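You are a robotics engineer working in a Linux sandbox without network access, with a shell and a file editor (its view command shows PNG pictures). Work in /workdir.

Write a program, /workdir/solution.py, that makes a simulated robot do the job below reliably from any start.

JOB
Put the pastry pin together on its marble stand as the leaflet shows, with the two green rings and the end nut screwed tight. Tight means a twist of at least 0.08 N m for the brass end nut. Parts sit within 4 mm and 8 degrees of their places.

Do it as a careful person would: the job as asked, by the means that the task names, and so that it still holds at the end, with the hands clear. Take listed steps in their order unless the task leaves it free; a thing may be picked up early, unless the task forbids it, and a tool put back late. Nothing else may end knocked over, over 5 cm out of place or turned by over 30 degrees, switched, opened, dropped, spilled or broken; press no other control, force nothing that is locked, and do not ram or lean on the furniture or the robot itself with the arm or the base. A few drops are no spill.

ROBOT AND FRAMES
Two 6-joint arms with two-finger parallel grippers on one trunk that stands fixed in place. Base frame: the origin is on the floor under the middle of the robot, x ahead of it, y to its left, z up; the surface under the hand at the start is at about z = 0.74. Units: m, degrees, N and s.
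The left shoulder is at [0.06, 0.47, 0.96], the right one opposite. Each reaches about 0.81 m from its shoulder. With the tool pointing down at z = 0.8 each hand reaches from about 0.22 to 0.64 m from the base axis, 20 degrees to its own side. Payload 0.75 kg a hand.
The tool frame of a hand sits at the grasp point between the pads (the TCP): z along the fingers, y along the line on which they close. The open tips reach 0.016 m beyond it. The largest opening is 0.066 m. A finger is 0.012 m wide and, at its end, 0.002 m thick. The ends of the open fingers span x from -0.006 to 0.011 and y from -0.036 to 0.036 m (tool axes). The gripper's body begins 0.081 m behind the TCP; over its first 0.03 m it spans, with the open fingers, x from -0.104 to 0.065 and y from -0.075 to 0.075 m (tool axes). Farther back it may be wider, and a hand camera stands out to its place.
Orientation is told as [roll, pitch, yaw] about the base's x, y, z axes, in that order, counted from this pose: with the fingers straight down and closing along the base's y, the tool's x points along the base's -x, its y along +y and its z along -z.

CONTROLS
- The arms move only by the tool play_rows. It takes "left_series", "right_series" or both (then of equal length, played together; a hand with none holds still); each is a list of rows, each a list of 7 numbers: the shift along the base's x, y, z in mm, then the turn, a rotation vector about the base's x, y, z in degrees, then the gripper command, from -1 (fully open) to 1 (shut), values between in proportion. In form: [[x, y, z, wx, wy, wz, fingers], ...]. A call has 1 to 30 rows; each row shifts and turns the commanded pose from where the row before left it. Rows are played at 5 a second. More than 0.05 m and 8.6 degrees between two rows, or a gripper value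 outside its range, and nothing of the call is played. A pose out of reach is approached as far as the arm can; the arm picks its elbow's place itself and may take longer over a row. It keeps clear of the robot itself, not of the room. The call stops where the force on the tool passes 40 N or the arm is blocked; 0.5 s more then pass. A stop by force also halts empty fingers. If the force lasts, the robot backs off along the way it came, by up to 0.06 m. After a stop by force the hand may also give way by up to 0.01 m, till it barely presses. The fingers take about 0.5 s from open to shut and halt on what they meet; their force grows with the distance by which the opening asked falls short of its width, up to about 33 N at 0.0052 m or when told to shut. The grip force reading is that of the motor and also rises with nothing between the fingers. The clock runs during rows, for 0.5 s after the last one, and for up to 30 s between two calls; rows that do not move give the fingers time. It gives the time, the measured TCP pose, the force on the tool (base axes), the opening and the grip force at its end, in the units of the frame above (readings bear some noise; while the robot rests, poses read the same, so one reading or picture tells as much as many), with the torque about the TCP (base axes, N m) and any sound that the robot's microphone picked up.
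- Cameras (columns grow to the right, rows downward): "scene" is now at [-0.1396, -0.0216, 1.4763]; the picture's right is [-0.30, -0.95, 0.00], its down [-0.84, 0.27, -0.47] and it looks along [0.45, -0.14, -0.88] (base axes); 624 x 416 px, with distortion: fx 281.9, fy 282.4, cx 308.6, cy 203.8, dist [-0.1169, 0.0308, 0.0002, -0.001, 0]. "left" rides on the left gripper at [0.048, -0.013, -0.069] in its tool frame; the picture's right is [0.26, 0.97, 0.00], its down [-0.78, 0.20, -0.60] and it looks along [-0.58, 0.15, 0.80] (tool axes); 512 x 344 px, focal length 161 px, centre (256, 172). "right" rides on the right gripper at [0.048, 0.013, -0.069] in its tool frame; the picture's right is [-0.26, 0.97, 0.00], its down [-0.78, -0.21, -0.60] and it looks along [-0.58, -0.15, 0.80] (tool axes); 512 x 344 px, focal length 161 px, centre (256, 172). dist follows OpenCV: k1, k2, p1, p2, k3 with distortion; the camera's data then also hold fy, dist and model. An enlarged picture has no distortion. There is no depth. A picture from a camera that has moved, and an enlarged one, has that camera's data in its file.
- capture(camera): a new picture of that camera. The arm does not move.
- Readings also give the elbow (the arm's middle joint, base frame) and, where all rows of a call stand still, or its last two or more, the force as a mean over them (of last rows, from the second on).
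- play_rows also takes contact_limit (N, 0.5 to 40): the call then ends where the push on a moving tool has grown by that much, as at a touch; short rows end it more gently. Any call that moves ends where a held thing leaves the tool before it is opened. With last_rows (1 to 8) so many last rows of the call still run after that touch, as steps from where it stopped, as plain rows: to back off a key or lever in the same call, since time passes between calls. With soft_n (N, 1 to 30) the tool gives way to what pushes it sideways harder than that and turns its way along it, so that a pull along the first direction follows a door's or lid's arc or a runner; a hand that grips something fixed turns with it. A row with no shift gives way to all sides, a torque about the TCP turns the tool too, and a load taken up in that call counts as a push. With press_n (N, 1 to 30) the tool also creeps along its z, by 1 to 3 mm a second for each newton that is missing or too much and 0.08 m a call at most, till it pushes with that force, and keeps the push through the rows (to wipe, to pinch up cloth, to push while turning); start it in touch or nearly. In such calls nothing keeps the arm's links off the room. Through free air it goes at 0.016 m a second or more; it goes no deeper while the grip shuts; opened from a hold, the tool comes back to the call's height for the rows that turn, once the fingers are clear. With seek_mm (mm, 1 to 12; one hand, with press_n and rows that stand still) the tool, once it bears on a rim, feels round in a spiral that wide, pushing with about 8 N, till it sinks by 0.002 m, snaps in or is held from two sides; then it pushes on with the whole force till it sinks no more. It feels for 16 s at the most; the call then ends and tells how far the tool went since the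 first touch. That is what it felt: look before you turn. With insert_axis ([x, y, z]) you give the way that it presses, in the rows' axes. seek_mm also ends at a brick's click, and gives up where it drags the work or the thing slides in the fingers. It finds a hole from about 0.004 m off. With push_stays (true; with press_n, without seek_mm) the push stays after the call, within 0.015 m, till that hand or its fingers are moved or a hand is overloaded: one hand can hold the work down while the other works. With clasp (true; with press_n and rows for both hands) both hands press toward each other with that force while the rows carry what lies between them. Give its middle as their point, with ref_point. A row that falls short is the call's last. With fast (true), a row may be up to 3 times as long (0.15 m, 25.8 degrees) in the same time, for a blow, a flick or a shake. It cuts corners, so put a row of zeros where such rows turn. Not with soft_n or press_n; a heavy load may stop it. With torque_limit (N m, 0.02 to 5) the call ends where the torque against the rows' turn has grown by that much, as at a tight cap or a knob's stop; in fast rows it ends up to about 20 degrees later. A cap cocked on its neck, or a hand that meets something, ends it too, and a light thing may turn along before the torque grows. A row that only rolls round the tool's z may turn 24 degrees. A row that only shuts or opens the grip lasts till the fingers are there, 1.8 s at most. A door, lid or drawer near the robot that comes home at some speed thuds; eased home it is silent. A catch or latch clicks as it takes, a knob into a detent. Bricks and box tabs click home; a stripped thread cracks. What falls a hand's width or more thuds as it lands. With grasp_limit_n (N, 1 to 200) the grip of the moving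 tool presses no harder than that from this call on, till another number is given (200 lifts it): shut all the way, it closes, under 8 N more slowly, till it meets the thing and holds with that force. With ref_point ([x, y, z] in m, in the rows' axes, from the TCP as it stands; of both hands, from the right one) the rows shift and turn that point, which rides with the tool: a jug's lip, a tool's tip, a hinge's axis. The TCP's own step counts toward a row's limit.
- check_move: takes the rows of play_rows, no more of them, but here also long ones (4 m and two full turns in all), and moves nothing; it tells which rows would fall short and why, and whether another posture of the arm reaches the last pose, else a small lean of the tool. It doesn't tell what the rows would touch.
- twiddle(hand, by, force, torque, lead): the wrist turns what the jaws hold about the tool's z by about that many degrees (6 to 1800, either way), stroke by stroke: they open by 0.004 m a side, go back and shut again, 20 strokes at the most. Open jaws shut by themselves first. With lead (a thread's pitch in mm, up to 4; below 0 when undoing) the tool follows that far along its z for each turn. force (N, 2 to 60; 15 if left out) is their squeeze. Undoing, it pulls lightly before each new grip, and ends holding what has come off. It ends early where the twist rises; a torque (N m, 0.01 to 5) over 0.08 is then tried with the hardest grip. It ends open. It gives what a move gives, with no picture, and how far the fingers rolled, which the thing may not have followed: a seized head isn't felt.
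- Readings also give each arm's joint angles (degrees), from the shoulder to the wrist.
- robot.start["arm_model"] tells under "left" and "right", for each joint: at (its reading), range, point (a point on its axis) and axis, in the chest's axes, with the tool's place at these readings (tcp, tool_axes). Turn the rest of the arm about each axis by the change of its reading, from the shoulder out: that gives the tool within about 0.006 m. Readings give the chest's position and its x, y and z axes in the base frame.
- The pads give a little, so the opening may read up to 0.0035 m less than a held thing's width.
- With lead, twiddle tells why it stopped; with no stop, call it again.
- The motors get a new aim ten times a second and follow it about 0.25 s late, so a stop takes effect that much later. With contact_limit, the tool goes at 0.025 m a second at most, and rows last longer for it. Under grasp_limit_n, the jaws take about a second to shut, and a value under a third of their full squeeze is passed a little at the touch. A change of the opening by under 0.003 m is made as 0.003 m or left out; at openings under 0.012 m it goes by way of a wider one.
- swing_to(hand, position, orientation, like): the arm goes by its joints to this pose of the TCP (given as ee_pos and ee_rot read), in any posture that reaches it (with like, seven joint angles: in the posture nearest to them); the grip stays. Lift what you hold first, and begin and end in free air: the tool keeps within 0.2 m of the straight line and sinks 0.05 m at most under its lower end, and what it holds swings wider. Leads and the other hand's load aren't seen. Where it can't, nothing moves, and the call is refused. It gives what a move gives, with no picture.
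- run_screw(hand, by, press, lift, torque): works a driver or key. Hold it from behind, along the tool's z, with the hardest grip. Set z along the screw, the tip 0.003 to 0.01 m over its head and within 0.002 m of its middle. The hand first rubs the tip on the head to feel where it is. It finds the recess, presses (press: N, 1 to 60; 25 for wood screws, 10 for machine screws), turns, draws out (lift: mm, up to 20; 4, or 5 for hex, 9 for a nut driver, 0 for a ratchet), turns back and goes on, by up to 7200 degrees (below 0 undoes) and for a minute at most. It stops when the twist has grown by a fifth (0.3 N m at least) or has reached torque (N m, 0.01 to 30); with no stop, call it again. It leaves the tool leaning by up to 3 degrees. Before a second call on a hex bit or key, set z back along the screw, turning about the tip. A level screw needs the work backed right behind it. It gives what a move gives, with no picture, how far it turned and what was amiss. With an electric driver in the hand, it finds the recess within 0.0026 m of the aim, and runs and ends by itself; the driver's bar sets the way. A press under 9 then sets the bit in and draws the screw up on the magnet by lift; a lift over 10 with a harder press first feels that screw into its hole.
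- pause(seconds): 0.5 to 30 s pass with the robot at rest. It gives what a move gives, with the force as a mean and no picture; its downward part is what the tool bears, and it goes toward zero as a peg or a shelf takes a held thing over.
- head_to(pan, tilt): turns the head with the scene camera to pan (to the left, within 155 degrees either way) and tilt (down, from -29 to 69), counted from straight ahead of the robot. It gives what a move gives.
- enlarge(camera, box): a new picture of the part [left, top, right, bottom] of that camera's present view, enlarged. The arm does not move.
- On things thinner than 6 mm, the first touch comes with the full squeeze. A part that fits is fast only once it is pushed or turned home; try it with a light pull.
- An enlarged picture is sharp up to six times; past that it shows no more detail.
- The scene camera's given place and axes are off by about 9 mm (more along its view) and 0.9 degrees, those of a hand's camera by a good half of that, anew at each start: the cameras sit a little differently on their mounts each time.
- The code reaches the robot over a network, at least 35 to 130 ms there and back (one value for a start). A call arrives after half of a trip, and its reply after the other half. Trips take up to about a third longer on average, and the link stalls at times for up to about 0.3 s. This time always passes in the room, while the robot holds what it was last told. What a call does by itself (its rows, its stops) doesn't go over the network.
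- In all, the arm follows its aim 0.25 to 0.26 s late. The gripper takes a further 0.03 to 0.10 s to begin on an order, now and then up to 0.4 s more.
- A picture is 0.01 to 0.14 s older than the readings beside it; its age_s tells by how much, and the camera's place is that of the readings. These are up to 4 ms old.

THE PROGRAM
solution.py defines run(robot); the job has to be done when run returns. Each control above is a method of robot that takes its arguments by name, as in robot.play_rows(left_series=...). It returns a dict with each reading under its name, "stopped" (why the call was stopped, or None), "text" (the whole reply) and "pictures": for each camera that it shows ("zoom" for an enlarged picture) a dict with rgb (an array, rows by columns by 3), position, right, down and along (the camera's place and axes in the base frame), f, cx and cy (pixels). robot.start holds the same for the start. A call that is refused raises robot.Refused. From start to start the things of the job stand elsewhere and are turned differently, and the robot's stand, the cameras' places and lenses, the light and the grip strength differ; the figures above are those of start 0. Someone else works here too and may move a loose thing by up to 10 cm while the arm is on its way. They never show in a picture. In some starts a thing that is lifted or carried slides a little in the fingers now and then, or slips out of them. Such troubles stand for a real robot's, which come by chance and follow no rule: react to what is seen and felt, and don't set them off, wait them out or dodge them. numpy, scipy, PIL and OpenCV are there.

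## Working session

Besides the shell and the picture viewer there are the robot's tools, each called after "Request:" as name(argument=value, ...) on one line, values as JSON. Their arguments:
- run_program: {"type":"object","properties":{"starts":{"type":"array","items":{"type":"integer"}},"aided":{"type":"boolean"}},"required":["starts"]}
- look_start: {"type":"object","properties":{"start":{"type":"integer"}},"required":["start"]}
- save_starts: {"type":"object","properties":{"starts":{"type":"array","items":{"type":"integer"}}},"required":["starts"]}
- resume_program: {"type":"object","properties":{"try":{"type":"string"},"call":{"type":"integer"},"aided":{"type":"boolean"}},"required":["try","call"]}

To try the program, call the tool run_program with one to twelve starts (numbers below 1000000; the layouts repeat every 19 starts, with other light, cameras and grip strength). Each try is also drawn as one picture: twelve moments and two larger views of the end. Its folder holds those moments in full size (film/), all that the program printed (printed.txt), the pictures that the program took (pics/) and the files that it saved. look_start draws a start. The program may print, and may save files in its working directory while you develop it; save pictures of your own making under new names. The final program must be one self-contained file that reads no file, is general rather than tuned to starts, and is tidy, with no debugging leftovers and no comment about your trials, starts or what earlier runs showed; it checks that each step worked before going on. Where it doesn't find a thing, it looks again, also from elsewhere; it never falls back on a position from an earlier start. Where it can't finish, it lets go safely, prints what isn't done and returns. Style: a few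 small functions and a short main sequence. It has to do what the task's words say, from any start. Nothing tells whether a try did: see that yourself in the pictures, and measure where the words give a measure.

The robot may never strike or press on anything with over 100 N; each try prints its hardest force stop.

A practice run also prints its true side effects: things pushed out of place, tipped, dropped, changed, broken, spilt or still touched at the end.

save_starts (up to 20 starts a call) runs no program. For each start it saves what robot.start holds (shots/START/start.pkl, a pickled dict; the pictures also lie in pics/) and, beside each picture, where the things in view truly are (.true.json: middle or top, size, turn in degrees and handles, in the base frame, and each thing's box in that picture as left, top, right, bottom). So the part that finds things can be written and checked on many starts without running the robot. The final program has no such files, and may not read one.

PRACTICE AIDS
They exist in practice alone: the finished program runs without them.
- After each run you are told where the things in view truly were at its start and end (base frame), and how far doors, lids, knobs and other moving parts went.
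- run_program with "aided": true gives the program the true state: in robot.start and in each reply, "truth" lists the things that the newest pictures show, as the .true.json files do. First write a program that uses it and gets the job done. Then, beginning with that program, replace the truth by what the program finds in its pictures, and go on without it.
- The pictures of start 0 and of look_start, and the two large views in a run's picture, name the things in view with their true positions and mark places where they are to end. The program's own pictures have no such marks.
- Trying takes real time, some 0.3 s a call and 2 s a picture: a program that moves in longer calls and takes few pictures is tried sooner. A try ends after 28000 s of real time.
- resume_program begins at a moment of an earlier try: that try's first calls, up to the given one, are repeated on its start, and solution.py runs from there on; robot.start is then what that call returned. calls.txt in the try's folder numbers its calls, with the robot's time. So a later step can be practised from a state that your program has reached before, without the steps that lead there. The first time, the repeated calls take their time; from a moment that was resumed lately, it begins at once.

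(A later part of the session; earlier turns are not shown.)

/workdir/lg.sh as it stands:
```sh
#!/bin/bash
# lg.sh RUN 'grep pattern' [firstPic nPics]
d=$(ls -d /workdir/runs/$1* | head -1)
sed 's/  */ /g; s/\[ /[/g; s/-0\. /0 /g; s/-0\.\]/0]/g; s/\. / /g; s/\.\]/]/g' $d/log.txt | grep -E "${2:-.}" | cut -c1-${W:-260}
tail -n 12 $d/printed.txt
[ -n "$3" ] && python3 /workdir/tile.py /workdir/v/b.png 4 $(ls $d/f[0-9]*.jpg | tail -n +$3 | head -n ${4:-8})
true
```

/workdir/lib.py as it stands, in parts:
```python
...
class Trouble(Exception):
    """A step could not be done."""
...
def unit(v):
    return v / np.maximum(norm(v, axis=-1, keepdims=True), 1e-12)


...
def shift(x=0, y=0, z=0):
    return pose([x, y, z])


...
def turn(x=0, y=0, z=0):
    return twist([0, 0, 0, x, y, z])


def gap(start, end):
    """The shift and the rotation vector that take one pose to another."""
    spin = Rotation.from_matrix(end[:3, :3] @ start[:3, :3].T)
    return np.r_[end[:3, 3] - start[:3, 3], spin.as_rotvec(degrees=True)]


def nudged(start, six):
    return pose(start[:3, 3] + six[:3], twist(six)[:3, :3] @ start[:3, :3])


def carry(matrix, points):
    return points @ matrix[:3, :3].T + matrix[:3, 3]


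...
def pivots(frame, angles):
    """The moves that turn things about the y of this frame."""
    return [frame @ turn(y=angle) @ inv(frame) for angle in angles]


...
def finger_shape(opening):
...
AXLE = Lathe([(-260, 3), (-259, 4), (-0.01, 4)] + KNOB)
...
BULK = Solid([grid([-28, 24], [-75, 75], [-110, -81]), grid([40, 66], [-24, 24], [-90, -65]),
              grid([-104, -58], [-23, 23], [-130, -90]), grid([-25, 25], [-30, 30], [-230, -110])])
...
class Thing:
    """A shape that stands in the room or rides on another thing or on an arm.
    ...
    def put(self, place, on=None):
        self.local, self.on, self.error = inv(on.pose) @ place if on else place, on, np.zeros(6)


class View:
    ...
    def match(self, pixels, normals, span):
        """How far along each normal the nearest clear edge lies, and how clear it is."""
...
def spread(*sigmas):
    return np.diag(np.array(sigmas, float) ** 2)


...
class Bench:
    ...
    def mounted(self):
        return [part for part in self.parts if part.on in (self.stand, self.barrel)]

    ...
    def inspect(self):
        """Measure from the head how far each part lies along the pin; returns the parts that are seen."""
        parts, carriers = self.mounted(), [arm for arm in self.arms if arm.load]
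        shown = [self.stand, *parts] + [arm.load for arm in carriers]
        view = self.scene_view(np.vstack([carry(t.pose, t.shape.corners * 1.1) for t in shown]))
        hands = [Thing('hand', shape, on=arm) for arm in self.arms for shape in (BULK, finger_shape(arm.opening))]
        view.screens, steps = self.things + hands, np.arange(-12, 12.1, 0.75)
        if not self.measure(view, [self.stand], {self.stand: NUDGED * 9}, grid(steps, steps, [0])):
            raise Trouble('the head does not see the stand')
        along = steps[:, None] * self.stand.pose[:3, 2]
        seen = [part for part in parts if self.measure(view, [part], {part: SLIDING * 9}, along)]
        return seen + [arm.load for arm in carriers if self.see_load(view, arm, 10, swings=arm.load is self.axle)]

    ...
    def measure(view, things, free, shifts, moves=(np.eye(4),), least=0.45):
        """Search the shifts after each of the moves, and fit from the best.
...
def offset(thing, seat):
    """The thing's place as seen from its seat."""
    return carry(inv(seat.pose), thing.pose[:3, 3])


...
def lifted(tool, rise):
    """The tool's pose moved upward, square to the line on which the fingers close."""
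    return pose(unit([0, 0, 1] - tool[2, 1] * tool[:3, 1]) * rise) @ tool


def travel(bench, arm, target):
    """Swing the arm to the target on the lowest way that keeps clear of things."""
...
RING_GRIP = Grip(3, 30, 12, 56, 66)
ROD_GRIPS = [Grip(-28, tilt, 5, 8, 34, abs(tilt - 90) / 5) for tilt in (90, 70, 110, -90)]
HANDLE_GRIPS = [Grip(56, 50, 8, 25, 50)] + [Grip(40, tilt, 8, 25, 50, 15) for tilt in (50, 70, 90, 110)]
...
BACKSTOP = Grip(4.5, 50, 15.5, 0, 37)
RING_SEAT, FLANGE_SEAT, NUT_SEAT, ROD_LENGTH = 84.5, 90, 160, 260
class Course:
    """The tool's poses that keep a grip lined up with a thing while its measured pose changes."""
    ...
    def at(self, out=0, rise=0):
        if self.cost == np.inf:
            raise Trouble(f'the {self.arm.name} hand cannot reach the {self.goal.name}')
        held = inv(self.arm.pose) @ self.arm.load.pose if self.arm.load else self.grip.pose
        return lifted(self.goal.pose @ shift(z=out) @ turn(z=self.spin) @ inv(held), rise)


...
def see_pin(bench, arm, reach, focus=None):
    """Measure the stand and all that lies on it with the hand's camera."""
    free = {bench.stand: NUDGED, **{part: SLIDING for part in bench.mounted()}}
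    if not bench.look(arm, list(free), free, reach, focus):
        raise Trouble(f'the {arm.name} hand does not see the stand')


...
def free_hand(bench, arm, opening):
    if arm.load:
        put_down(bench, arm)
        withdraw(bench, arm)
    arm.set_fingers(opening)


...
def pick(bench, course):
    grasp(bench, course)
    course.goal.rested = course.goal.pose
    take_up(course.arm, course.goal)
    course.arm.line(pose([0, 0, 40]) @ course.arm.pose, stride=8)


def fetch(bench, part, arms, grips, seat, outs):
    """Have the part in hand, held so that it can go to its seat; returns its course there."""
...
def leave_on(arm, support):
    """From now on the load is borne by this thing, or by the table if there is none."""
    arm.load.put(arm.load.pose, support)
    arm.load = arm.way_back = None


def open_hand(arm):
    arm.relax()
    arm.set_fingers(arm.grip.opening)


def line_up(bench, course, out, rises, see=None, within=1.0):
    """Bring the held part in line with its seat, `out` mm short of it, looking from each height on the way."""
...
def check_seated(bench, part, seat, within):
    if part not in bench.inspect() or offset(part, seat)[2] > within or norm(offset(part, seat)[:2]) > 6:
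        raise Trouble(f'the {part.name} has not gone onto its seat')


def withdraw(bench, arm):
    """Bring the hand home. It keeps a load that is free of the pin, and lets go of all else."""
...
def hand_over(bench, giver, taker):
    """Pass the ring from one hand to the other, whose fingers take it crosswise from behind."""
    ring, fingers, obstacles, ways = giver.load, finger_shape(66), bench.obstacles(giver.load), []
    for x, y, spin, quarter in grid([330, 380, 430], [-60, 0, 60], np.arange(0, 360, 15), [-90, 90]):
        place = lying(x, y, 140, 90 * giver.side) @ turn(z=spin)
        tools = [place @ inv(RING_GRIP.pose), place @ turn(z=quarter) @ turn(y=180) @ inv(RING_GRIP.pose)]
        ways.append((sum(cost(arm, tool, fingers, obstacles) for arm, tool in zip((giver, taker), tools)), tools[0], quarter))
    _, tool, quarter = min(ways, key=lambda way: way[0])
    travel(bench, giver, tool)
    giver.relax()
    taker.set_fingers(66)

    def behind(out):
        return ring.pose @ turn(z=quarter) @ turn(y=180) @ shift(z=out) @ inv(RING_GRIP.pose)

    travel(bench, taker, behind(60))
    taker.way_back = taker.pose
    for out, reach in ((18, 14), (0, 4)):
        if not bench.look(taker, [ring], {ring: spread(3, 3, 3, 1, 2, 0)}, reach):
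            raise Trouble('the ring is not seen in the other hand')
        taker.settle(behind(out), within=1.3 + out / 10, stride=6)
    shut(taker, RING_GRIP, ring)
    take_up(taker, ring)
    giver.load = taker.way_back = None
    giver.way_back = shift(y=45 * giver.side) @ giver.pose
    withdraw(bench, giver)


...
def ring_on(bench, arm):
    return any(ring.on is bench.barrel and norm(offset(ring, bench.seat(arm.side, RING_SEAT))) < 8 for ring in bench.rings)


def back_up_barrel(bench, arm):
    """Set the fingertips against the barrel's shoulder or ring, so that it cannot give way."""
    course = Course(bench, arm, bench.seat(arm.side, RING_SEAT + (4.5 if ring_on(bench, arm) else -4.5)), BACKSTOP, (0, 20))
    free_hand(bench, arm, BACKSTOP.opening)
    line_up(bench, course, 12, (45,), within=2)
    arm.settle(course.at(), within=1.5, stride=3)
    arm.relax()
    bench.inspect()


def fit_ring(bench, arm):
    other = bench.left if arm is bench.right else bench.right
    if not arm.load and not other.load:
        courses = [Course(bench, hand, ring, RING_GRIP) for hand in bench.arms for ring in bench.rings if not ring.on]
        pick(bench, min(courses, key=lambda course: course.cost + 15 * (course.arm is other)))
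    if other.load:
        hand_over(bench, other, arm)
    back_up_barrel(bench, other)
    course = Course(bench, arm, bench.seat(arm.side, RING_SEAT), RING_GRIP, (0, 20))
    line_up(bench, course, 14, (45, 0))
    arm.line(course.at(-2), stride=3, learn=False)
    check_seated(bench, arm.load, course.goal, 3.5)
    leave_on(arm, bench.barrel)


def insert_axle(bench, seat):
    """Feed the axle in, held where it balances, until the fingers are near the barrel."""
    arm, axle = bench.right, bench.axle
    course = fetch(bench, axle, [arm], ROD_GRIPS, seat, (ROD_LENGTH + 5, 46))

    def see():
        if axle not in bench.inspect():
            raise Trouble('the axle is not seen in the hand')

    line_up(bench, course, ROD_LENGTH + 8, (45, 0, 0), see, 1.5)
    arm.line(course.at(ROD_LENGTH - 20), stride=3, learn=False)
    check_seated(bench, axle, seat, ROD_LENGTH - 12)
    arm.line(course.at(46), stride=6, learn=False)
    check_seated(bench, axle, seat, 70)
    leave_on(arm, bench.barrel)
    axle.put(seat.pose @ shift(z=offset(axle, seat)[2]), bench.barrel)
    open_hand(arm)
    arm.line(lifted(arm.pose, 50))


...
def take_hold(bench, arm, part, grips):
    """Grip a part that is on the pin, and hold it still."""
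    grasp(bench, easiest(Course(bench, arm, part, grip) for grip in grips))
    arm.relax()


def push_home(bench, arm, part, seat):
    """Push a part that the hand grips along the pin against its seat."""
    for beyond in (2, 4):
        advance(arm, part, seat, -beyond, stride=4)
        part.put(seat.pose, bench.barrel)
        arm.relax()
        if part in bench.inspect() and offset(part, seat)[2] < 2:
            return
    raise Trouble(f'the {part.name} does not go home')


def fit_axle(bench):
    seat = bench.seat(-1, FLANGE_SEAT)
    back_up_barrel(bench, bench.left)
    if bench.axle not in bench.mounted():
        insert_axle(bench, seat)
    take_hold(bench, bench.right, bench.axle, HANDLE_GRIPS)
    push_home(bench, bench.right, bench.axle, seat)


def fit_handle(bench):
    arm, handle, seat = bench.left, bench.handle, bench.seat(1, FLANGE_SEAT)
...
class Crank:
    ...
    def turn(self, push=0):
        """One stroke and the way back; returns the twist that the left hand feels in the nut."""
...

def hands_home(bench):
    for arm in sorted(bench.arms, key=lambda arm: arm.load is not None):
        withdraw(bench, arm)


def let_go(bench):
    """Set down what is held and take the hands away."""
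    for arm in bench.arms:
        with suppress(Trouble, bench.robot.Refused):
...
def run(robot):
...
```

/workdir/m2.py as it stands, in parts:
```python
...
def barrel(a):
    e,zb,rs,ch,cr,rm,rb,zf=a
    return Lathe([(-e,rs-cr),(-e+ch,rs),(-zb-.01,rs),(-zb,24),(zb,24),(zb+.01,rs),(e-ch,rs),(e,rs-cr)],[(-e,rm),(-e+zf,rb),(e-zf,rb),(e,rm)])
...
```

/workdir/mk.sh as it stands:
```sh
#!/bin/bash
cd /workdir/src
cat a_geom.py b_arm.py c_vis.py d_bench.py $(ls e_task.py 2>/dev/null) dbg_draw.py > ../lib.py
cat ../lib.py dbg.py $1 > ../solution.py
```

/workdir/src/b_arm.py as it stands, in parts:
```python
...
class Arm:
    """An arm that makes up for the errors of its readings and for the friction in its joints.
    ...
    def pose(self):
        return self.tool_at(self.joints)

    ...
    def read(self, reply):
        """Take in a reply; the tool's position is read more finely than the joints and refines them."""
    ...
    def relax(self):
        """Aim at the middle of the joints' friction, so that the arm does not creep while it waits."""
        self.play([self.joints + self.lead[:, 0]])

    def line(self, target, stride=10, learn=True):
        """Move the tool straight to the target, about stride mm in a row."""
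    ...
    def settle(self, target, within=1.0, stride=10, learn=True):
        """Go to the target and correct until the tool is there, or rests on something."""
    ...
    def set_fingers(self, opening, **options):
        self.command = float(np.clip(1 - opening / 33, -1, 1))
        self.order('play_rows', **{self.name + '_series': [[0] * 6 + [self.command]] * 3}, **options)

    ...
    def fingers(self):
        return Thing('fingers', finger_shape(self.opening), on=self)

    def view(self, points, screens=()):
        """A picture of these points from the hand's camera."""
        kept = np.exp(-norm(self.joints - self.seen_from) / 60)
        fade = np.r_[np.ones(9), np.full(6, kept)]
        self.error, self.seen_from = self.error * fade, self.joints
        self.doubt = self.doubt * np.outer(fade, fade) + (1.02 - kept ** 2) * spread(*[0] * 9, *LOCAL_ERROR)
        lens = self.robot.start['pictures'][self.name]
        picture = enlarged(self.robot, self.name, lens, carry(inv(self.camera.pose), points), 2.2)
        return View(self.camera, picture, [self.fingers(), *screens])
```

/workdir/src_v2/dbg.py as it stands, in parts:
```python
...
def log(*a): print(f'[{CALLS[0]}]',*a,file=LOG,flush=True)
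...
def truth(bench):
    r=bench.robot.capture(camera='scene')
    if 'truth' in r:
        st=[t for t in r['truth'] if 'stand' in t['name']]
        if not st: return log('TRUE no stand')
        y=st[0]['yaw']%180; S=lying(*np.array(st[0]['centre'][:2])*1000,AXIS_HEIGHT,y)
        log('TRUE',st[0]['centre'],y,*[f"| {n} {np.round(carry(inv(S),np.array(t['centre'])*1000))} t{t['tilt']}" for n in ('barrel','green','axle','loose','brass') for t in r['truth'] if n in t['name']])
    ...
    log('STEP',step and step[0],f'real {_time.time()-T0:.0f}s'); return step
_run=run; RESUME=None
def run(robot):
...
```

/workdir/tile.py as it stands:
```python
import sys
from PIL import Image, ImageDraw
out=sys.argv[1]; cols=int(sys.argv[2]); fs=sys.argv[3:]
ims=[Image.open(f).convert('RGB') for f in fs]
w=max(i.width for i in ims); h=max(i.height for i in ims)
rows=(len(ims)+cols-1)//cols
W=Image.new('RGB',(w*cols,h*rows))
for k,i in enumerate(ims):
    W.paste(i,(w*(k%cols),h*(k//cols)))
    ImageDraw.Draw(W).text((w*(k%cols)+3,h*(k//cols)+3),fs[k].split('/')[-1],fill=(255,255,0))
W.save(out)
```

View /workdir/v/b.png

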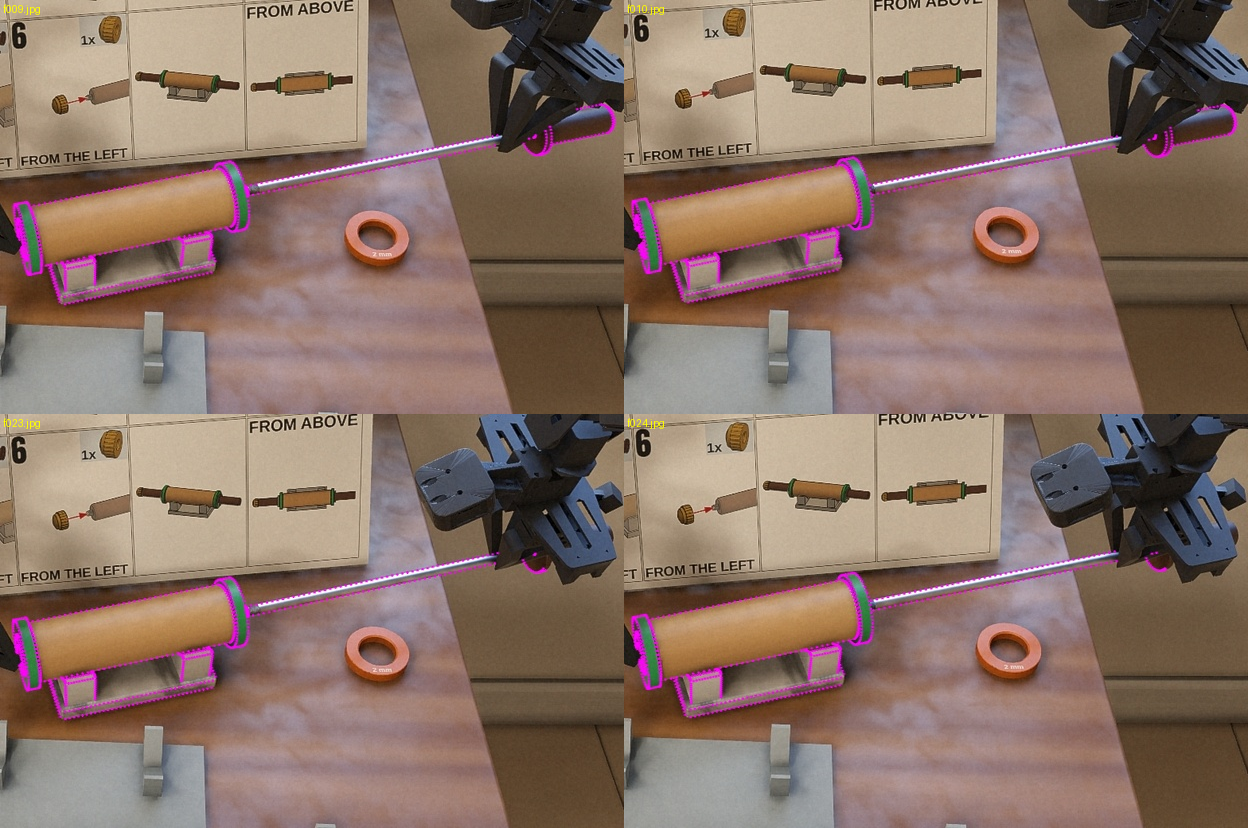

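```bash
cd /workdir; cat > ed.py <<'E'
def sub(f,a,b):
    f='/workdir/src/'+{'a':'a_geom','b':'b_arm','c':'c_vis','d':'d_bench','e':'e_task','g':'dbg'}[f]+'.py'
    s=open(f).read(); assert s.count(a)==1,(f,s.count(a),a); open(f,'w').write(s.replace(a,b))
def func(f,name,new):
    """replace a top-level def/class or method by name"""
    import re
    f='/workdir/src/'+{'a':'a_geom','b':'b_arm','c':'c_vis','d':'d_bench','e':'e_task','g':'dbg'}[f]+'.py'
    L=open(f).read().split('\n'); hits=[i for i,l in enumerate(L) if re.match(r'\s{0,4}(def|class) '+name+r'\b',l)]; assert len(hits)==1,(name,hits)
    i=hits[0]; ind=len(L[i])-len(L[i].lstrip()); j=i+1
    while j<len(L) and (not L[j].strip() or len(L[j])-len(L[j].lstrip())>ind): j+=1
    while not L[j-1].strip(): j-=1
    new=new.strip('\n').split('\n') if new else []
    if not new:
        while j<len(L) and not L[j].strip(): j+=1
    open(f,'w').write('\n'.join(L[:i]+new+L[j:]))
E
python3 - <<'E'
from ed import *
func('b','drag','''
    def drag(self, way, stride=2):
        """Shift the tool against friction: what it falls short by is added to the aim."""
        start, extra = self.pose, 1.5
        for _ in range(4):
            self.line(pose(way + unit(way) * extra) @ start, stride, learn=False)
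            short = (way - gap(start, self.pose)[:3]) @ unit(way)
            extra += min(short, 3)
            if short < 0.8:
                break
        self.relax()
''')
func('e','back_up_barrel','''
def backstop(bench, arm):
    """The course on which the fingertips meet the barrel's shoulder or ring."""
    free_hand(bench, arm, BACKSTOP.opening)
    return Course(bench, arm, bench.seat(arm.side, RING_SEAT + (4.5 if ring_on(bench, arm) else -4.5)), BACKSTOP, (0, 20))


def back_up_barrel(bench, course):
    """Set the fingertips against the barrel, so that it cannot give way."""
    line_up(bench, course, 12, (45,), within=2)
    course.arm.settle(course.at(), within=1.5, stride=3)
    course.arm.relax()
    bench.inspect()
''')
func('e','fit_ring','''
def fit_ring(bench, arm):
    other = bench.left if arm is bench.right else bench.right
    if arm.load not in bench.rings and other.load not in bench.rings:
        courses = [Course(bench, hand, ring, RING_GRIP) for hand in bench.arms for ring in bench.rings if not ring.on]
        pick(bench, min(courses, key=lambda course: course.cost + 15 * (course.arm is other)))
    if arm.load not in bench.rings:
        hand_over(bench, other, arm)
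    back_up_barrel(bench, backstop(bench, other))
    course = Course(bench, arm, bench.seat(arm.side, RING_SEAT), RING_GRIP, (0, 20))
    line_up(bench, course, 14, (45, 0))
    arm.line(course.at(-2), stride=3, learn=False)
    check_seated(bench, arm.load, course.goal, 3.5)
    leave_on(arm, bench.barrel)


def see_axle(bench):
    """Measure the held axle from the head, and its depth along the head's line of sight from the left hand."""
    axle, steps = bench.axle, np.arange(-6, 6.1, 1.5)
    if axle not in bench.inspect():
        raise Trouble('the head does not see the axle in the hand')
    see_pin(bench, bench.left, 6)
    x, y, _ = offset(bench.head, axle)
    sight = axle.pose @ turn(z=np.degrees(np.arctan2(y, x)))
    axes = block_diag(*[(inv(axle.pose) @ sight)[:3, :3]] * 2)
    view = bench.left.view(carry(axle.pose, AXLE.corners * 1.2), [*bench.things, *bench.right.hand()])
    if not bench.measure(view, [axle], {axle: axes @ spread(3, 0, 0, 0, 1.5, 0) @ axes.T},
                         steps[:, None] * sight[:3, 0], pivots(sight, np.arange(-3, 3.1, 0.3))):
        raise Trouble('the left hand does not see the axle')
''')
func('e','insert_axle','''
def insert_axle(bench, seat):
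    """Feed the axle in, held where it balances, until the fingers are near the barrel."""
    arm, axle, stop = bench.right, bench.axle, backstop(bench, bench.left)
    course = fetch(bench, axle, [arm], ROD_GRIPS, seat, (ROD_LENGTH + 5, 46))
    travel(bench, bench.left, stop.at(12, 110))
    line_up(bench, course, ROD_LENGTH + 10, (45, 0, 0), partial(see_axle, bench), 1.5)
    arm.relax()
    back_up_barrel(bench, stop)
    arm.settle(course.at(ROD_LENGTH + 3), stride=3)
    arm.line(course.at(ROD_LENGTH - 20), stride=3, learn=False)
    check_seated(bench, axle, seat, ROD_LENGTH - 10)
    arm.line(course.at(46), stride=6, learn=False)
    check_seated(bench, axle, seat, 70)
    leave_on(arm, bench.barrel)
    axle.put(seat.pose @ shift(z=offset(axle, seat)[2]), bench.barrel)
    open_hand(arm)
    arm.line(lifted(arm.pose, 50))
''')
func('e','push_home','''
def push_home(bench, arm, part, seat):
    """Push a part that the hand grips along the pin against its seat."""
    for _ in range(2):
        arm.drag(-seat.pose[:3, 2] * max(offset(part, seat)[2], 0.5), stride=4)
        part.put(seat.pose, bench.barrel)
        if part in bench.inspect() and offset(part, seat)[2] < 2:
            return
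    raise Trouble(f'the {part.name} does not go home')
''')
func('e','fit_axle','''
def fit_axle(bench):
    seat = bench.seat(-1, FLANGE_SEAT)
    if bench.axle in bench.mounted():
        back_up_barrel(bench, backstop(bench, bench.left))
    else:
        insert_axle(bench, seat)
    take_hold(bench, bench.right, bench.axle, HANDLE_GRIPS)
    push_home(bench, bench.right, bench.axle, seat)
''')
sub('e',"    taker.set_fingers(66)\n","")
sub('e',"    ring, fingers, obstacles, ways = giver.load","    free_hand(bench, taker, 66)\n    ring, fingers, obstacles, ways = giver.load")
func('e','hands_home','''
def hands_home(bench):
    for arm in bench.arms:
        if norm(arm.joints - arm.home) > 5:
            arm.relax()
    for arm in sorted(bench.arms, key=lambda arm: arm.load is not None):
        withdraw(bench, arm)
''')
sub('b','''    def view(self, points''','''    def hand(self):
        return [self.fingers(), Thing('hand', BULK, on=self)]

    def view(self, points''')
sub('d','''        hands = [Thing('hand', shape, on=arm) for arm in self.arms for shape in (BULK, finger_shape(arm.opening))]
        view.screens, steps = self.things + hands, np''','''        view.screens, steps = self.things + self.left.hand() + self.right.hand(), np''')
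E
cat > src/x_e.py <<'E'
RESUME='033_start8/c186'
_l2=Arm.line; B=[]
_fa=fit_axle
def fit_axle(bench):
    B[:]=[bench]
    try: _fa(bench)
    except Exception: log(traceback.format_exc())
    truth(bench); raise SystemExit
def line2(self,target,stride=10,learn=True):
    g=gap(self.pose,target)
    if B and self.load is B[0].axle and not learn and norm(g[:3])>100:
        s=self.pose; truth(B[0])
        for k in range(1,9):
            _l2(self,nudged(s,g*k/8),stride,learn); log('part',k,gap(self.pose,nudged(s,g*k/8)).round(1),self.reply['right_ft_force']); truth(B[0])
    else:
        _l2(self,target,stride,learn)
        if B and self.name=='right' and (B[0].axle.on is B[0].barrel or not learn): truth(B[0])
Arm.line=line2
E
./mk.sh x_e.py; python3 -c "import lib"
```

```text
(no output)
```

Request:
resume_program(try="033_start8", call=186, aided=true)

```text
start 8: the program ran to its end; ended at 462 s after 94 calls; force stops 0; side effects: pin axle is still touched; pin ring0 is still touched; picture: runs/035_start8/film.png
truly, at the start (base frame, m): marble pin stand middle [0.458, -0.037, 0.762], turned -75.0 degrees; pin barrel middle [0.363, 0.006, 0.781], turned 178.0 degrees; green gauge ring middle [0.448, 0.096, 0.744], turned 131.0 degrees; green gauge ring middle [0.377, -0.261, 0.744], turned -125.0 degrees; handled axle middle [0.293, -0.04, 0.766], turned 83.0 degrees; loose pin handle middle [0.369, 0.222, 0.775], turned 52.0 degrees; brass end nut middle [0.295, 0.281, 0.749], turned -131.0 degrees; notched rest middle [0.331, -0.042, 0.754], turned -93.0 degrees; orange gauge ring middle [0.475, -0.245, 0.744], turned -90.0 degrees; pastry pin leaflet middle [0.648, -0.034, 0.873], turned -83.0 degrees; tamarind ball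 middle [0.39, 0.317, 0.755], turned -97.0 degrees; orange gauge ring middle [0.475, 0.215, 0.744], turned -90.0 degrees; coconut tart middle [0.475, 0.317, 0.751], turned -90.0 degrees; coconut tart middle [0.39, 0.393, 0.751], turned -97.0 degrees; coconut drop middle [0.475, 0.393, 0.754], turned -90.0 degrees; pink coconut square middle [0.56, 0.317, 0.754], turned -83.0 degrees
truly, at the end (base frame, m): marble pin stand middle [0.459, -0.037, 0.762], turned -75.0 degrees; pin barrel middle [0.459, -0.038, 0.79], turned 15.0 degrees; green gauge ring middle [0.437, 0.043, 0.789], turned 15.0 degrees; green gauge ring middle [0.481, -0.12, 0.789], turned 15.0 degrees; handled axle middle [0.458, -0.033, 0.79], turned -164.0 degrees; loose pin handle middle [0.317, 0.4, 0.775], turned 172.0 degrees; brass end nut middle [0.295, 0.281, 0.749], turned -131.0 degrees; orange gauge ring middle [0.475, -0.245, 0.744], turned -90.0 degrees; notched rest middle [0.33, -0.042, 0.754], turned -93.0 degrees; orange gauge ring middle [0.475, 0.215, 0.744], turned -90.0 degrees; pastry pin leaflet middle [0.648, -0.034, 0.873], turned -83.0 degrees; coconut tart middle [0.475, 0.317, 0.751], turned -90.0 degrees; tamarind ball middle [0.39, 0.317, 0.755], turned -97.0 degrees; pink coconut square middle [0.56, 0.317, 0.754], turned -83.0 degrees; coconut drop middle [0.475, 0.393, 0.754], turned -90.0 degrees; coconut tart middle [0.39, 0.393, 0.751], turned -97.0 degrees
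```

```bash
cd /workdir; ./lg.sh 035_start8 'TROUBLE|COURSE|SEATED|STOP|SOUND|REFUS|TRUE|ADV|part|settle|axle\[' | sed 's/| loose.*//; s/TRUE [^|]*|/T/' | head -70
```

```text
[190] f001 scene 0.88 axle[0 0 0 0 0 0]
[192] T barrel [1 0 -2] t90 | green [1 -1 83] t90 | green [0 -1 -87] t90 | axle [162 -24 39] t90 
[193] COURSE right pin cost 5.4 spin 260 pen 4.0
[194] COURSE right axle cost 5.8 spin 230 pen 4.0
[196] f003 right 0.89 right[0 0 0.3 0 0 0 ] axle[-0.7 0.1 -0.1 0 0 0 ]
[197] settle right [-0.7 0.2 0.1]0.5
[198] f004 right 0.86 right[0 0 0 0 0 0] axle[0.2 0 0 0 0 -0.1]
[199] settle right [-0.4 -0.2 0 ]0.3
[201] COURSE left pin cost 1.3 spin 300 pen 0
[204] f005 scene 0.85 axle[1.7 0 0.3 -0.1 0.3 -0.2]
[206] f007 left 0.6 axle[0.1 -0.2 0.2 -0.1 -0.3 -0.3]
[211] settle right [0.1 -1.8 0.7]0.6 [0 -0.9 2.6]0.3 [1.3 -0.7 1.5]0.3 [-1.8 0.1 -1.4]0.3 [-0.4 0.3 0 ]0.1
[212] f008 scene 0.82 axle[-0.1 0.2 0.2 0.1 0.2 0.3]
[214] f010 left 0.6 axle[0.1 -0.3 0.3 0.2 0.4 0.4]
[215] settle right [0.4 -0.7 0.7]0.2
[216] f011 scene 0.87 axle[0.6 -0.1 -0.5 0 0 -0.1]
[218] f013 left 0.6 axle[0 0.1 -0.1 0 0.1 0.1]
[219] settle right [0.3 0.1 -0.8]0.1
[224] settle left [-1.4 0.5 -2.3]0.2 [0 0.2 -0.6]0.3
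[225] settle left [0.1 -0.3 -0.5]0.4
[227] f015 scene 0.87 axle[0.6 -0.2 0.1 -0.1 -0.4 -0.3]
[228] settle right [-0.2 -0.3 -0.4]0.2
[230] T barrel [1 0 -2] t90 | green [1 -1 83] t90 | green [0 -1 -87] t90 | axle [1 -1 -236] t90 
[231] f016 scene 0.84 axle[-0.6 0.1 0.5 0.1 -0.3 0.3]
[231] SEATED axle [-1.4 -0.9 239.3] 250
[232] T barrel [1 0 -2] t90 | green [1 -1 83] t90 | green [0 -1 -87] t90 | axle [1 -1 -235] t90 
[233] part 1 [0.6 0.9 1 0.1 0 0 ] [12.1, 0.7, -5.9]
[234] T barrel [1 0 -2] t90 | green [1 -1 83] t90 | green [0 -1 -87] t90 | axle [2 -1 -212] t90 
[235] part 2 [-1.5 -1.2 -1.7 0 0.3 0.2] [4.5, 0.3, -5.9]
[236] T barrel [1 0 -2] t90 | green [1 -1 83] t90 | green [0 -1 -87] t90 | axle [-1 1 -187] t90 
[237] part 3 [-0.8 -0.6 0 0 0.1 0.2] [-7.0, -3.3, 0.3]
[238] T barrel [1 0 -2] t90 | green [1 -1 83] t90 | green [0 -1 -87] t90 | axle [0 0 -163] t90 
[239] part 4 [-0.7 1.1 0.2 0.1 0.1 0.2] [-7.1, -3.2, 0.6]
[240] T barrel [1 0 -2] t90 | green [1 -1 83] t90 | green [0 -1 -87] t90 | axle [1 0 -139] t90 
[241] part 5 [-1.1 -0.5 -0.3 0.3 0.2 0.2] [-11.0, -4.8, 2.2]
[242] T barrel [1 0 -2] t90 | green [1 -1 83] t90 | green [0 -1 -87] t90 | axle [-1 0 -114] t90 
[243] part 6 [-0.6 -0.3 0.2 0.4 0.2 0.2] [-9.9, -5.2, 1.1]
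[244] T barrel [1 0 -2] t90 | green [1 -1 83] t90 | green [0 -1 -87] t90 | axle [0 0 -90] t90 
[245] part 7 [-0.7 1.9 0.5 0.2 -0.1 0.1] [-9.3, -6.3, 0.3]
[246] T barrel [1 0 -2] t90 | green [1 -1 83] t90 | green [0 -1 -86] t90 | axle [1 0 -68] t90 
[247] part 8 [-0.3 0.6 1 0.3 -0.2 0.1] [-11.6, -7.0, 0.6]
[248] T barrel [1 0 -2] t90 | green [1 -1 83] t90 | green [0 -1 -86] t90 | axle [1 0 -42] t90 
[249] f017 scene 0.82 axle[-1.3 0.1 -1.4 0.1 0 0.2]
[249] SEATED axle [-0.2 1.4 46.4] 70
[253] T barrel [1 0 -2] t90 | green [1 -1 83] t90 | green [0 -1 -86] t90 | axle [0 -1 -42] t90 
[254] COURSE right axle cost 1.4 spin 260 pen 0
[256] f018 right 0.87 right[0.2 -0.4 -0.4 -0.1 0 0 ] stand[-0.3 0.5 0 0 0 -0.1] barrel[0 -0.1 0.1 0 -0.1 0 ] axle[-0.2 -0.3 -0.7 -0.1 0 0 ] n ring[0 -0.2 -0.1 0 0 0 ] n ring[0.2 0.2 0.4 0 0 0 ]
[258] T barrel [1 0 -2] t90 | green [1 -1 83] t90 | green [0 -1 -86] t90 | axle [0 -1 -42] t90 
[258] settle right [0.4 -1.5 1.3]0.3
[259] f019 right 0.87 right[-0.1 -0.1 -0.1 0 0 0 ] stand[0.2 0.2 0 0 0 0 ] barrel[0 0 0.1 0.1 0 0 ] axle[-0.1 -0.3 -0.3 -0.1 0 0 ] n ring[0 -0.3 -0.1 0 0 0 ] n ring[0 0.1 -0.1 0 0 0 ]
[261] T barrel [1 0 -2] t90 | green [1 -1 83] t90 | green [0 -1 -86] t90 | axle [0 -1 -42] t90 
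[263] T barrel [1 0 -2] t90 | green [1 -1 83] t90 | green [0 -1 -86] t90 | axle [0 -1 -42] t90 
[265] T barrel [1 0 -2] t90 | green [1 -1 83] t90 | green [0 -1 -86] t90 | axle [0 -1 -42] t90 
[267] T barrel [1 0 -2] t90 | green [1 -1 83] t90 | green [0 -1 -86] t90 | axle [0 -1 -42] t90 
[267] settle right [-0.6 -1.5 1.7]0.5 [0.2 -0.3 2.1]0.2 [-0.5 -0.7 -1.1]0.3 [-0.1 0 0.6]0.1
[271] T barrel [0 0 -1] t90 | green [1 -1 83] t90 | green [0 -1 -86] t90 | axle [0 0 3] t90 
[273] T barrel [0 0 -1] t90 | green [1 -1 83] t90 | green [0 -1 -86] t90 | axle [0 0 3] t90 
[275] T barrel [0 0 -1] t90 | green [1 -1 83] t90 | green [0 -1 -86] t90 | axle [0 0 3] t90 
[277] T barrel [0 0 -1] t90 | green [1 -1 83] t90 | green [0 -1 -86] t90 | axle [0 0 4] t90 
[279] f020 scene 0.74 axle[0.2 -0.1 0.1 -0.1 0 0 ]
[280] T barrel [0 0 -1] t90 | green [1 -1 83] t90 | green [0 -1 -86] t90 | axle [0 0 4] t90 
```

```bash
cd /workdir; python3 tile.py v/b.png 2 runs/035_start8/f009.jpg runs/035_start8/f010.jpg runs/035_start8/f013.jpg runs/035_start8/f020.jpg
```

```text
(no output)
```

View /workdir/v/b.png

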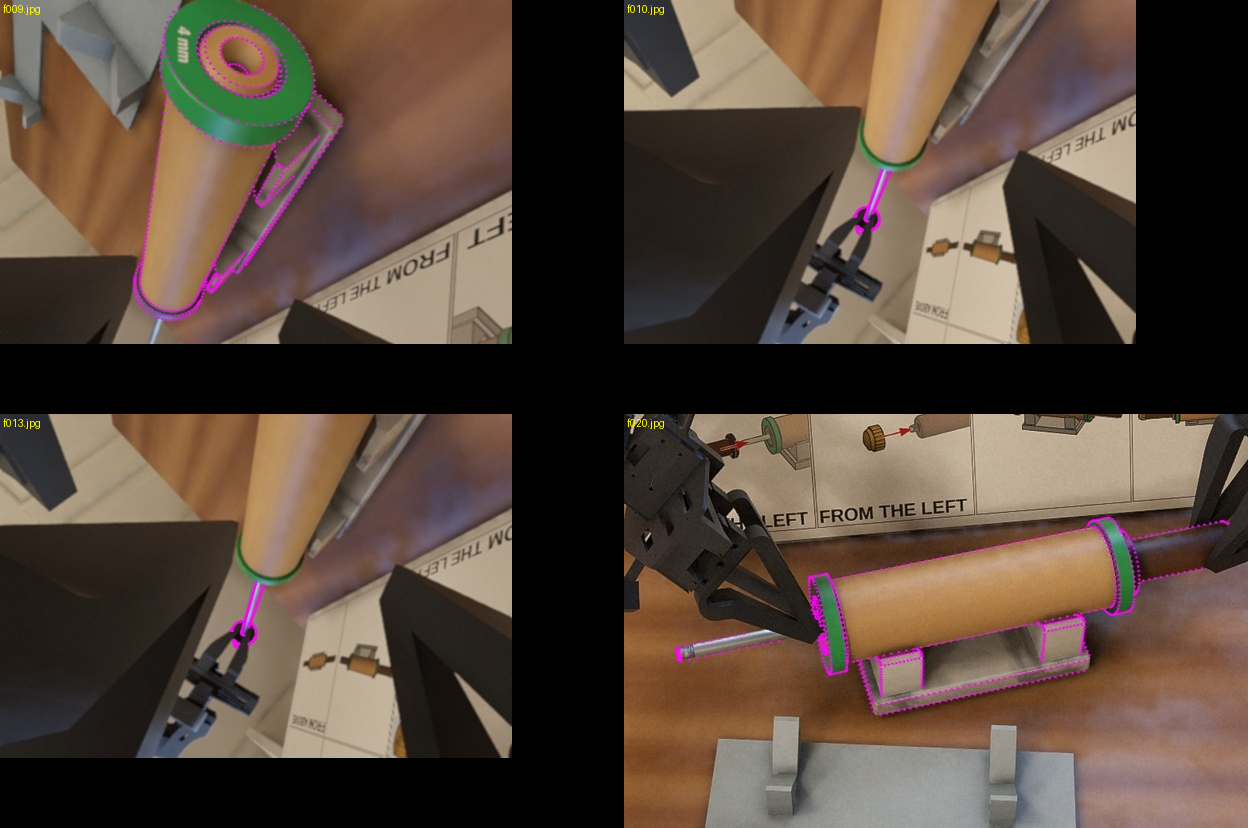

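```bash
cd /workdir; python3 - <<'E'
from ed import *
sub('b','def view(self, points, screens=()):','def view(self, points, screens=(), zoom=2.2):')
sub('b','points), 2.2)','points), zoom)')
sub('e','*bench.right.hand()])','*bench.right.hand()], zoom=4)')
sub('e','''        for _ in range(2):
            if norm(gap(arm.pose, target)[:3]) > 1.8:
                arm.line(target, stride=2, learn=False)
                arm.relax()
''','''        if norm(gap(arm.pose, target)[:3]) > 2:
            arm.drag(gap(arm.pose, target)[:3])
''')
sub('g','''_run=run;''','''_drag=Arm.drag
def drag(s,way,*a,**k):
    p=s.pose; _drag(s,way,*a,**k); log('DRAG',s.name,way.round(1),gap(p,s.pose)[:3].round(1))
Arm.drag=drag
_run=run;''')
E
cat > sm.sh <<'E'
#!/bin/bash
# sm.sh RUNNUMBER : short summary of every try of a batch
for d in /workdir/runs/$1_start*; do echo "== $(basename $d)"; 
sed 's/  */ /g; s/\[ /[/g; s/-0\. /0 /g; s/-0\.\]/0]/g; s/\. / /g; s/\.\]/]/g' $d/log.txt > /tmp/l.txt
grep -E "STEP|TROUBLE|SOUND|REFUS" /tmp/l.txt | sed 's/ real.*//; s/STEP //; s/ < run.*//; s/ the / /g' | tr '\n' ';' | cut -c1-${W:-1500}; echo
grep TRUE /tmp/l.txt | tail -1 | cut -c1-220;  tail -n 1 $d/printed.txt; done
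E
chmod +x sm.sh; ./mk.sh x_0.py
```

```text
(no output)
```

Request:
run_program(starts=[20,22,24,26], aided=true)

```text
start 20: the program crashed; ended at 524 s after 291 calls; force stops 0; side effects: none; picture: runs/036_start20/film.png
truly, at the start (base frame, m): marble pin stand middle [0.528, -0.07, 0.762], turned -90.0 degrees; pin barrel middle [0.431, -0.032, 0.781], turned 175.0 degrees; green gauge ring middle [0.463, -0.206, 0.744], turned -82.0 degrees; green gauge ring middle [0.376, -0.294, 0.744], turned 175.0 degrees; handled axle middle [0.359, -0.076, 0.766], turned 81.0 degrees; loose pin handle middle [0.38, 0.157, 0.775], turned -22.0 degrees; brass end nut middle [0.441, 0.168, 0.749], turned 117.0 degrees; orange gauge ring middle [0.525, -0.295, 0.744], turned -90.0 degrees; notched rest middle [0.397, -0.079, 0.754], turned -95.0 degrees; tamarind ball middle [0.44, 0.267, 0.755], turned -97.0 degrees; orange gauge ring middle [0.525, 0.165, 0.744], turned -90.0 degrees; coconut tart middle [0.525, 0.267, 0.751], turned -90.0 degrees; pastry pin leaflet middle [0.692, -0.101, 0.873], turned -89.0 degrees; coconut tart middle [0.44, 0.343, 0.751], turned -97.0 degrees; coconut drop middle [0.525, 0.343, 0.754], turned -90.0 degrees; pink coconut square middle [0.61, 0.267, 0.754], turned -83.0 degrees
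truly, at the end (base frame, m): marble pin stand middle [0.528, -0.07, 0.762], turned -90.0 degrees; pin barrel middle [0.528, -0.07, 0.79], turned 5.0 degrees; green gauge ring middle [0.528, -0.164, 0.777], turned 180.0 degrees; green gauge ring middle [0.529, 0.033, 0.744], turned -67.0 degrees; handled axle middle [0.528, -0.074, 0.789], turned -166.0 degrees; loose pin handle middle [0.38, 0.157, 0.775], turned -22.0 degrees; brass end nut middle [0.441, 0.168, 0.749], turned 117.0 degrees; short divider middle [0.352, 0.525, 0.759], turned -90.0 degrees; short divider middle [0.381, 0.525, 0.759], turned -90.0 degrees; short divider middle [0.41, 0.525, 0.759], turned -90.0 degrees; long divider middle [0.439, 0.525, 0.759], turned -90.0 degrees; divider rack middle [0.41, 0.525, 0.747], turned -90.0 degrees; long divider middle [0.468, 0.525, 0.759], turned -90.0 degrees; coconut tart middle [0.44, 0.343, 0.751], turned -97.0 degrees; tamarind ball middle [0.44, 0.267, 0.755], turned -97.0 degrees; coconut drop middle [0.525, 0.343, 0.754], turned -90.0 degrees
While trying to fit the axle: the axle does not go home.
Traceback (most recent call last):
  File "solution.py", line 1514, in run
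    _run(robot)
    ~~~~^^^^^^^
  File "solution.py", line 1388, in run
    action(bench)
    ~~~~~~^^^^^^^
  File "solution.py", line 1145, in fit_ring
    pick(bench, min(courses, key=lambda course: course.cost + 15 * (course.arm is other)))
                ~~~^^^^^^^^^^^^^^^^^^^^^^^^^^^^^^^^^^^^^^^^^^^^^^^^^^^^^^^^^^^^^^^^^^^^^^
ValueError: min() iterable argument is empty

start 22: the program ran to its end; ended at 1194 s after 607 calls; force stops 0; side effects: none; picture: runs/036_start22/film.png
truly, at the start (base frame, m): marble pin stand middle [0.518, -0.02, 0.762], turned -82.0 degrees; pin barrel middle [0.412, -0.05, 0.781], turned -174.0 degrees; green gauge ring middle [0.495, -0.184, 0.744], turned -103.0 degrees; green gauge ring middle [0.413, -0.327, 0.744], turned -175.0 degrees; handled axle middle [0.35, -0.107, 0.766], turned 92.0 degrees; loose pin handle middle [0.411, 0.182, 0.775], turned 99.0 degrees; brass end nut middle [0.394, 0.128, 0.749], turned -16.0 degrees; notched rest middle [0.387, -0.103, 0.754], turned -84.0 degrees; orange gauge ring middle [0.525, -0.295, 0.744], turned -90.0 degrees; tamarind ball middle [0.44, 0.267, 0.755], turned -97.0 degrees; orange gauge ring middle [0.525, 0.165, 0.744], turned -90.0 degrees; coconut tart middle [0.525, 0.267, 0.751], turned -90.0 degrees; coconut tart middle [0.44, 0.343, 0.751], turned -97.0 degrees; coconut drop middle [0.525, 0.343, 0.754], turned -90.0 degrees; pink coconut square middle [0.61, 0.267, 0.754], turned -83.0 degrees; pastry pin leaflet middle [0.72, -0.054, 0.873], turned -101.0 degrees
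truly, at the end (base frame, m): marble pin stand middle [0.518, -0.02, 0.762], turned -82.0 degrees; pin barrel middle [0.518, -0.021, 0.79], turned 8.0 degrees; green gauge ring middle [0.53, -0.104, 0.789], turned 8.0 degrees; green gauge ring middle [0.506, 0.063, 0.789], turned 8.0 degrees; handled axle middle [0.517, -0.016, 0.789], turned -172.0 degrees; loose pin handle middle [0.5, 0.104, 0.788], turned 8.0 degrees; brass end nut middle [0.493, 0.147, 0.789], turned -172.0 degrees; short divider middle [0.352, 0.525, 0.759], turned -90.0 degrees; short divider middle [0.381, 0.525, 0.759], turned -90.0 degrees; short divider middle [0.41, 0.525, 0.759], turned -90.0 degrees; long divider middle [0.439, 0.525, 0.759], turned -90.0 degrees; divider rack middle [0.41, 0.525, 0.747], turned -90.0 degrees; long divider middle [0.468, 0.525, 0.759], turned -90.0 degrees; coconut tart middle [0.44, 0.343, 0.751], turned -97.0 degrees; tamarind ball middle [0.44, 0.267, 0.755], turned -97.0 degrees; coconut drop middle [0.525, 0.343, 0.754], turned -90.0 degrees
The pin is together; the nut took a twist of 0.21 N m.

start 24: the program ran to its end; ended at 728 s after 392 calls; force stops 0; side effects: none; picture: runs/036_start24/film.png
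truly, at the start (base frame, m): marble pin stand middle [0.468, 0.091, 0.762], turned -95.0 degrees; pin barrel middle [0.372, 0.109, 0.781], turned -176.0 degrees; green gauge ring middle [0.485, -0.054, 0.744], turned -105.0 degrees; green gauge ring middle [0.326, -0.17, 0.744], turned 179.0 degrees; handled axle middle [0.307, 0.056, 0.766], turned 89.0 degrees; loose pin handle middle [0.312, 0.263, 0.775], turned 17.0 degrees; brass end nut middle [0.487, 0.245, 0.749], turned -21.0 degrees; orange gauge ring middle [0.475, -0.145, 0.744], turned -90.0 degrees; notched rest middle [0.345, 0.058, 0.754], turned -87.0 degrees; orange gauge ring middle [0.475, 0.315, 0.744], turned -90.0 degrees; tamarind ball middle [0.39, 0.417, 0.755], turned -97.0 degrees; pastry pin leaflet middle [0.649, 0.046, 0.873], turned -87.0 degrees; coconut tart middle [0.475, 0.417, 0.751], turned -90.0 degrees; coconut tart middle [0.39, 0.493, 0.751], turned -97.0 degrees; pink coconut square middle [0.56, 0.417, 0.754], turned -83.0 degrees; coconut drop middle [0.475, 0.493, 0.754], turned -90.0 degrees
truly, at the end (base frame, m): marble pin stand middle [0.468, 0.091, 0.762], turned -95.0 degrees; pin barrel middle [0.468, 0.091, 0.79], turned 175.0 degrees; green gauge ring middle [0.461, 0.007, 0.789], turned 175.0 degrees; green gauge ring middle [0.483, 0.183, 0.768], turned 176.0 degrees; handled axle middle [0.307, 0.062, 0.766], turned -176.0 degrees; loose pin handle middle [0.312, 0.263, 0.775], turned 17.0 degrees; brass end nut middle [0.393, 0.333, 0.749], turned -142.0 degrees; coconut tart middle [0.39, 0.493, 0.751], turned -97.0 degrees; tamarind ball middle [0.39, 0.417, 0.755], turned -97.0 degrees; coconut drop middle [0.475, 0.493, 0.754], turned -90.0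 degrees; coconut tart middle [0.475, 0.417, 0.751], turned -90.0 degrees; short divider middle [0.302, 0.675, 0.759], turned -90.0 degrees; short divider middle [0.331, 0.675, 0.759], turned -90.0 degrees; short divider middle [0.36, 0.675, 0.759], turned -90.0 degrees; long divider middle [0.389, 0.675, 0.759], turned -90.0 degrees; divider rack middle [0.36, 0.675, 0.747], turned -90.0 degrees
While trying to fit the axle: the left hand does not see the axle.
While trying to fit the axle: the left hand does not see the axle.
While trying to fit the axle: the left hand does not see the axle.
While trying to fit the axle: the left hand does not see the axle.
While trying to fit the axle: the left hand does not see the axle.
While trying to fit the axle: the left hand does not see the axle.
While trying to fit the axle: the left hand does not see the axle.
While trying to fit the axle: the left hand does not see the axle.
While trying to fit the axle: the left hand does not see the axle.
Not done: fit the axle, and the steps after it.

start 26: the program ran to its end; ended at 1689 s after 755 calls; force stops 0; side effects: none; picture: runs/036_start26/film.png
truly, at the start (base frame, m): marble pin stand middle [0.449, -0.035, 0.762], turned -90.0 degrees; pin barrel middle [0.365, 0.005, 0.781], turned 178.0 degrees; green gauge ring middle [0.427, -0.16, 0.744], turned -85.0 degrees; green gauge ring middle [0.332, -0.27, 0.744], turned 126.0 degrees; handled axle middle [0.295, -0.042, 0.766], turned 84.0 degrees; loose pin handle middle [0.482, 0.133, 0.775], turned -54.0 degrees; brass end nut middle [0.395, 0.187, 0.749], turned 94.0 degrees; orange gauge ring middle [0.475, -0.245, 0.744], turned -90.0 degrees; notched rest middle [0.333, -0.043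, 0.754], turned -92.0 degrees; orange gauge ring middle [0.475, 0.215, 0.744], turned -90.0 degrees; tamarind ball middle [0.39, 0.317, 0.755], turned -97.0 degrees; pastry pin leaflet middle [0.671, 0.026, 0.873], turned -84.0 degrees; coconut tart middle [0.475, 0.317, 0.751], turned -90.0 degrees
truly, at the end (base frame, m): marble pin stand middle [0.449, -0.035, 0.762], turned -91.0 degrees; pin barrel middle [0.449, -0.037, 0.79], turned -178.0 degrees; green gauge ring middle [0.448, -0.121, 0.789], turned -1.0 degrees; green gauge ring middle [0.45, 0.048, 0.789], turned -1.0 degrees; handled axle middle [0.449, -0.032, 0.789], turned -1.0 degrees; loose pin handle middle [0.45, 0.089, 0.788], turned 179.0 degrees; brass end nut middle [0.451, 0.133, 0.789], turned 179.0 degrees; short divider middle [0.302, 0.575, 0.759], turned -90.0 degrees; short divider middle [0.331, 0.575, 0.759], turned -90.0 degrees; short divider middle [0.36, 0.575, 0.759], turned -90.0 degrees; long divider middle [0.389, 0.575, 0.759], turned -90.0 degrees; coconut tart middle [0.39, 0.393, 0.751], turned -97.0 degrees; divider rack middle [0.36, 0.575, 0.747], turned -90.0 degrees; long divider middle [0.418, 0.575, 0.759], turned -90.0 degrees; tamarind ball middle [0.39, 0.317, 0.755], turned -97.0 degrees; coconut drop middle [0.475, 0.393, 0.754], turned -90.0 degrees
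While trying to fit the left ring: the green ring has not gone onto its seat.
While trying to fit the left ring: the left arm was stopped: stopped in row 21 (left hand): the held thing left the tool; the commanded pose is now the measured one.
While trying to fit the axle: the left hand does not see the axle.
While trying to fit the axle: the left hand does not see the axle.
While trying to screw the nut tight: the right arm was stopped: stopped in row 23 (left hand): the held thing left the tool; the commanded pose is now the measured one.
The pin is together; the nut took a twist of 0.16 N m.
```

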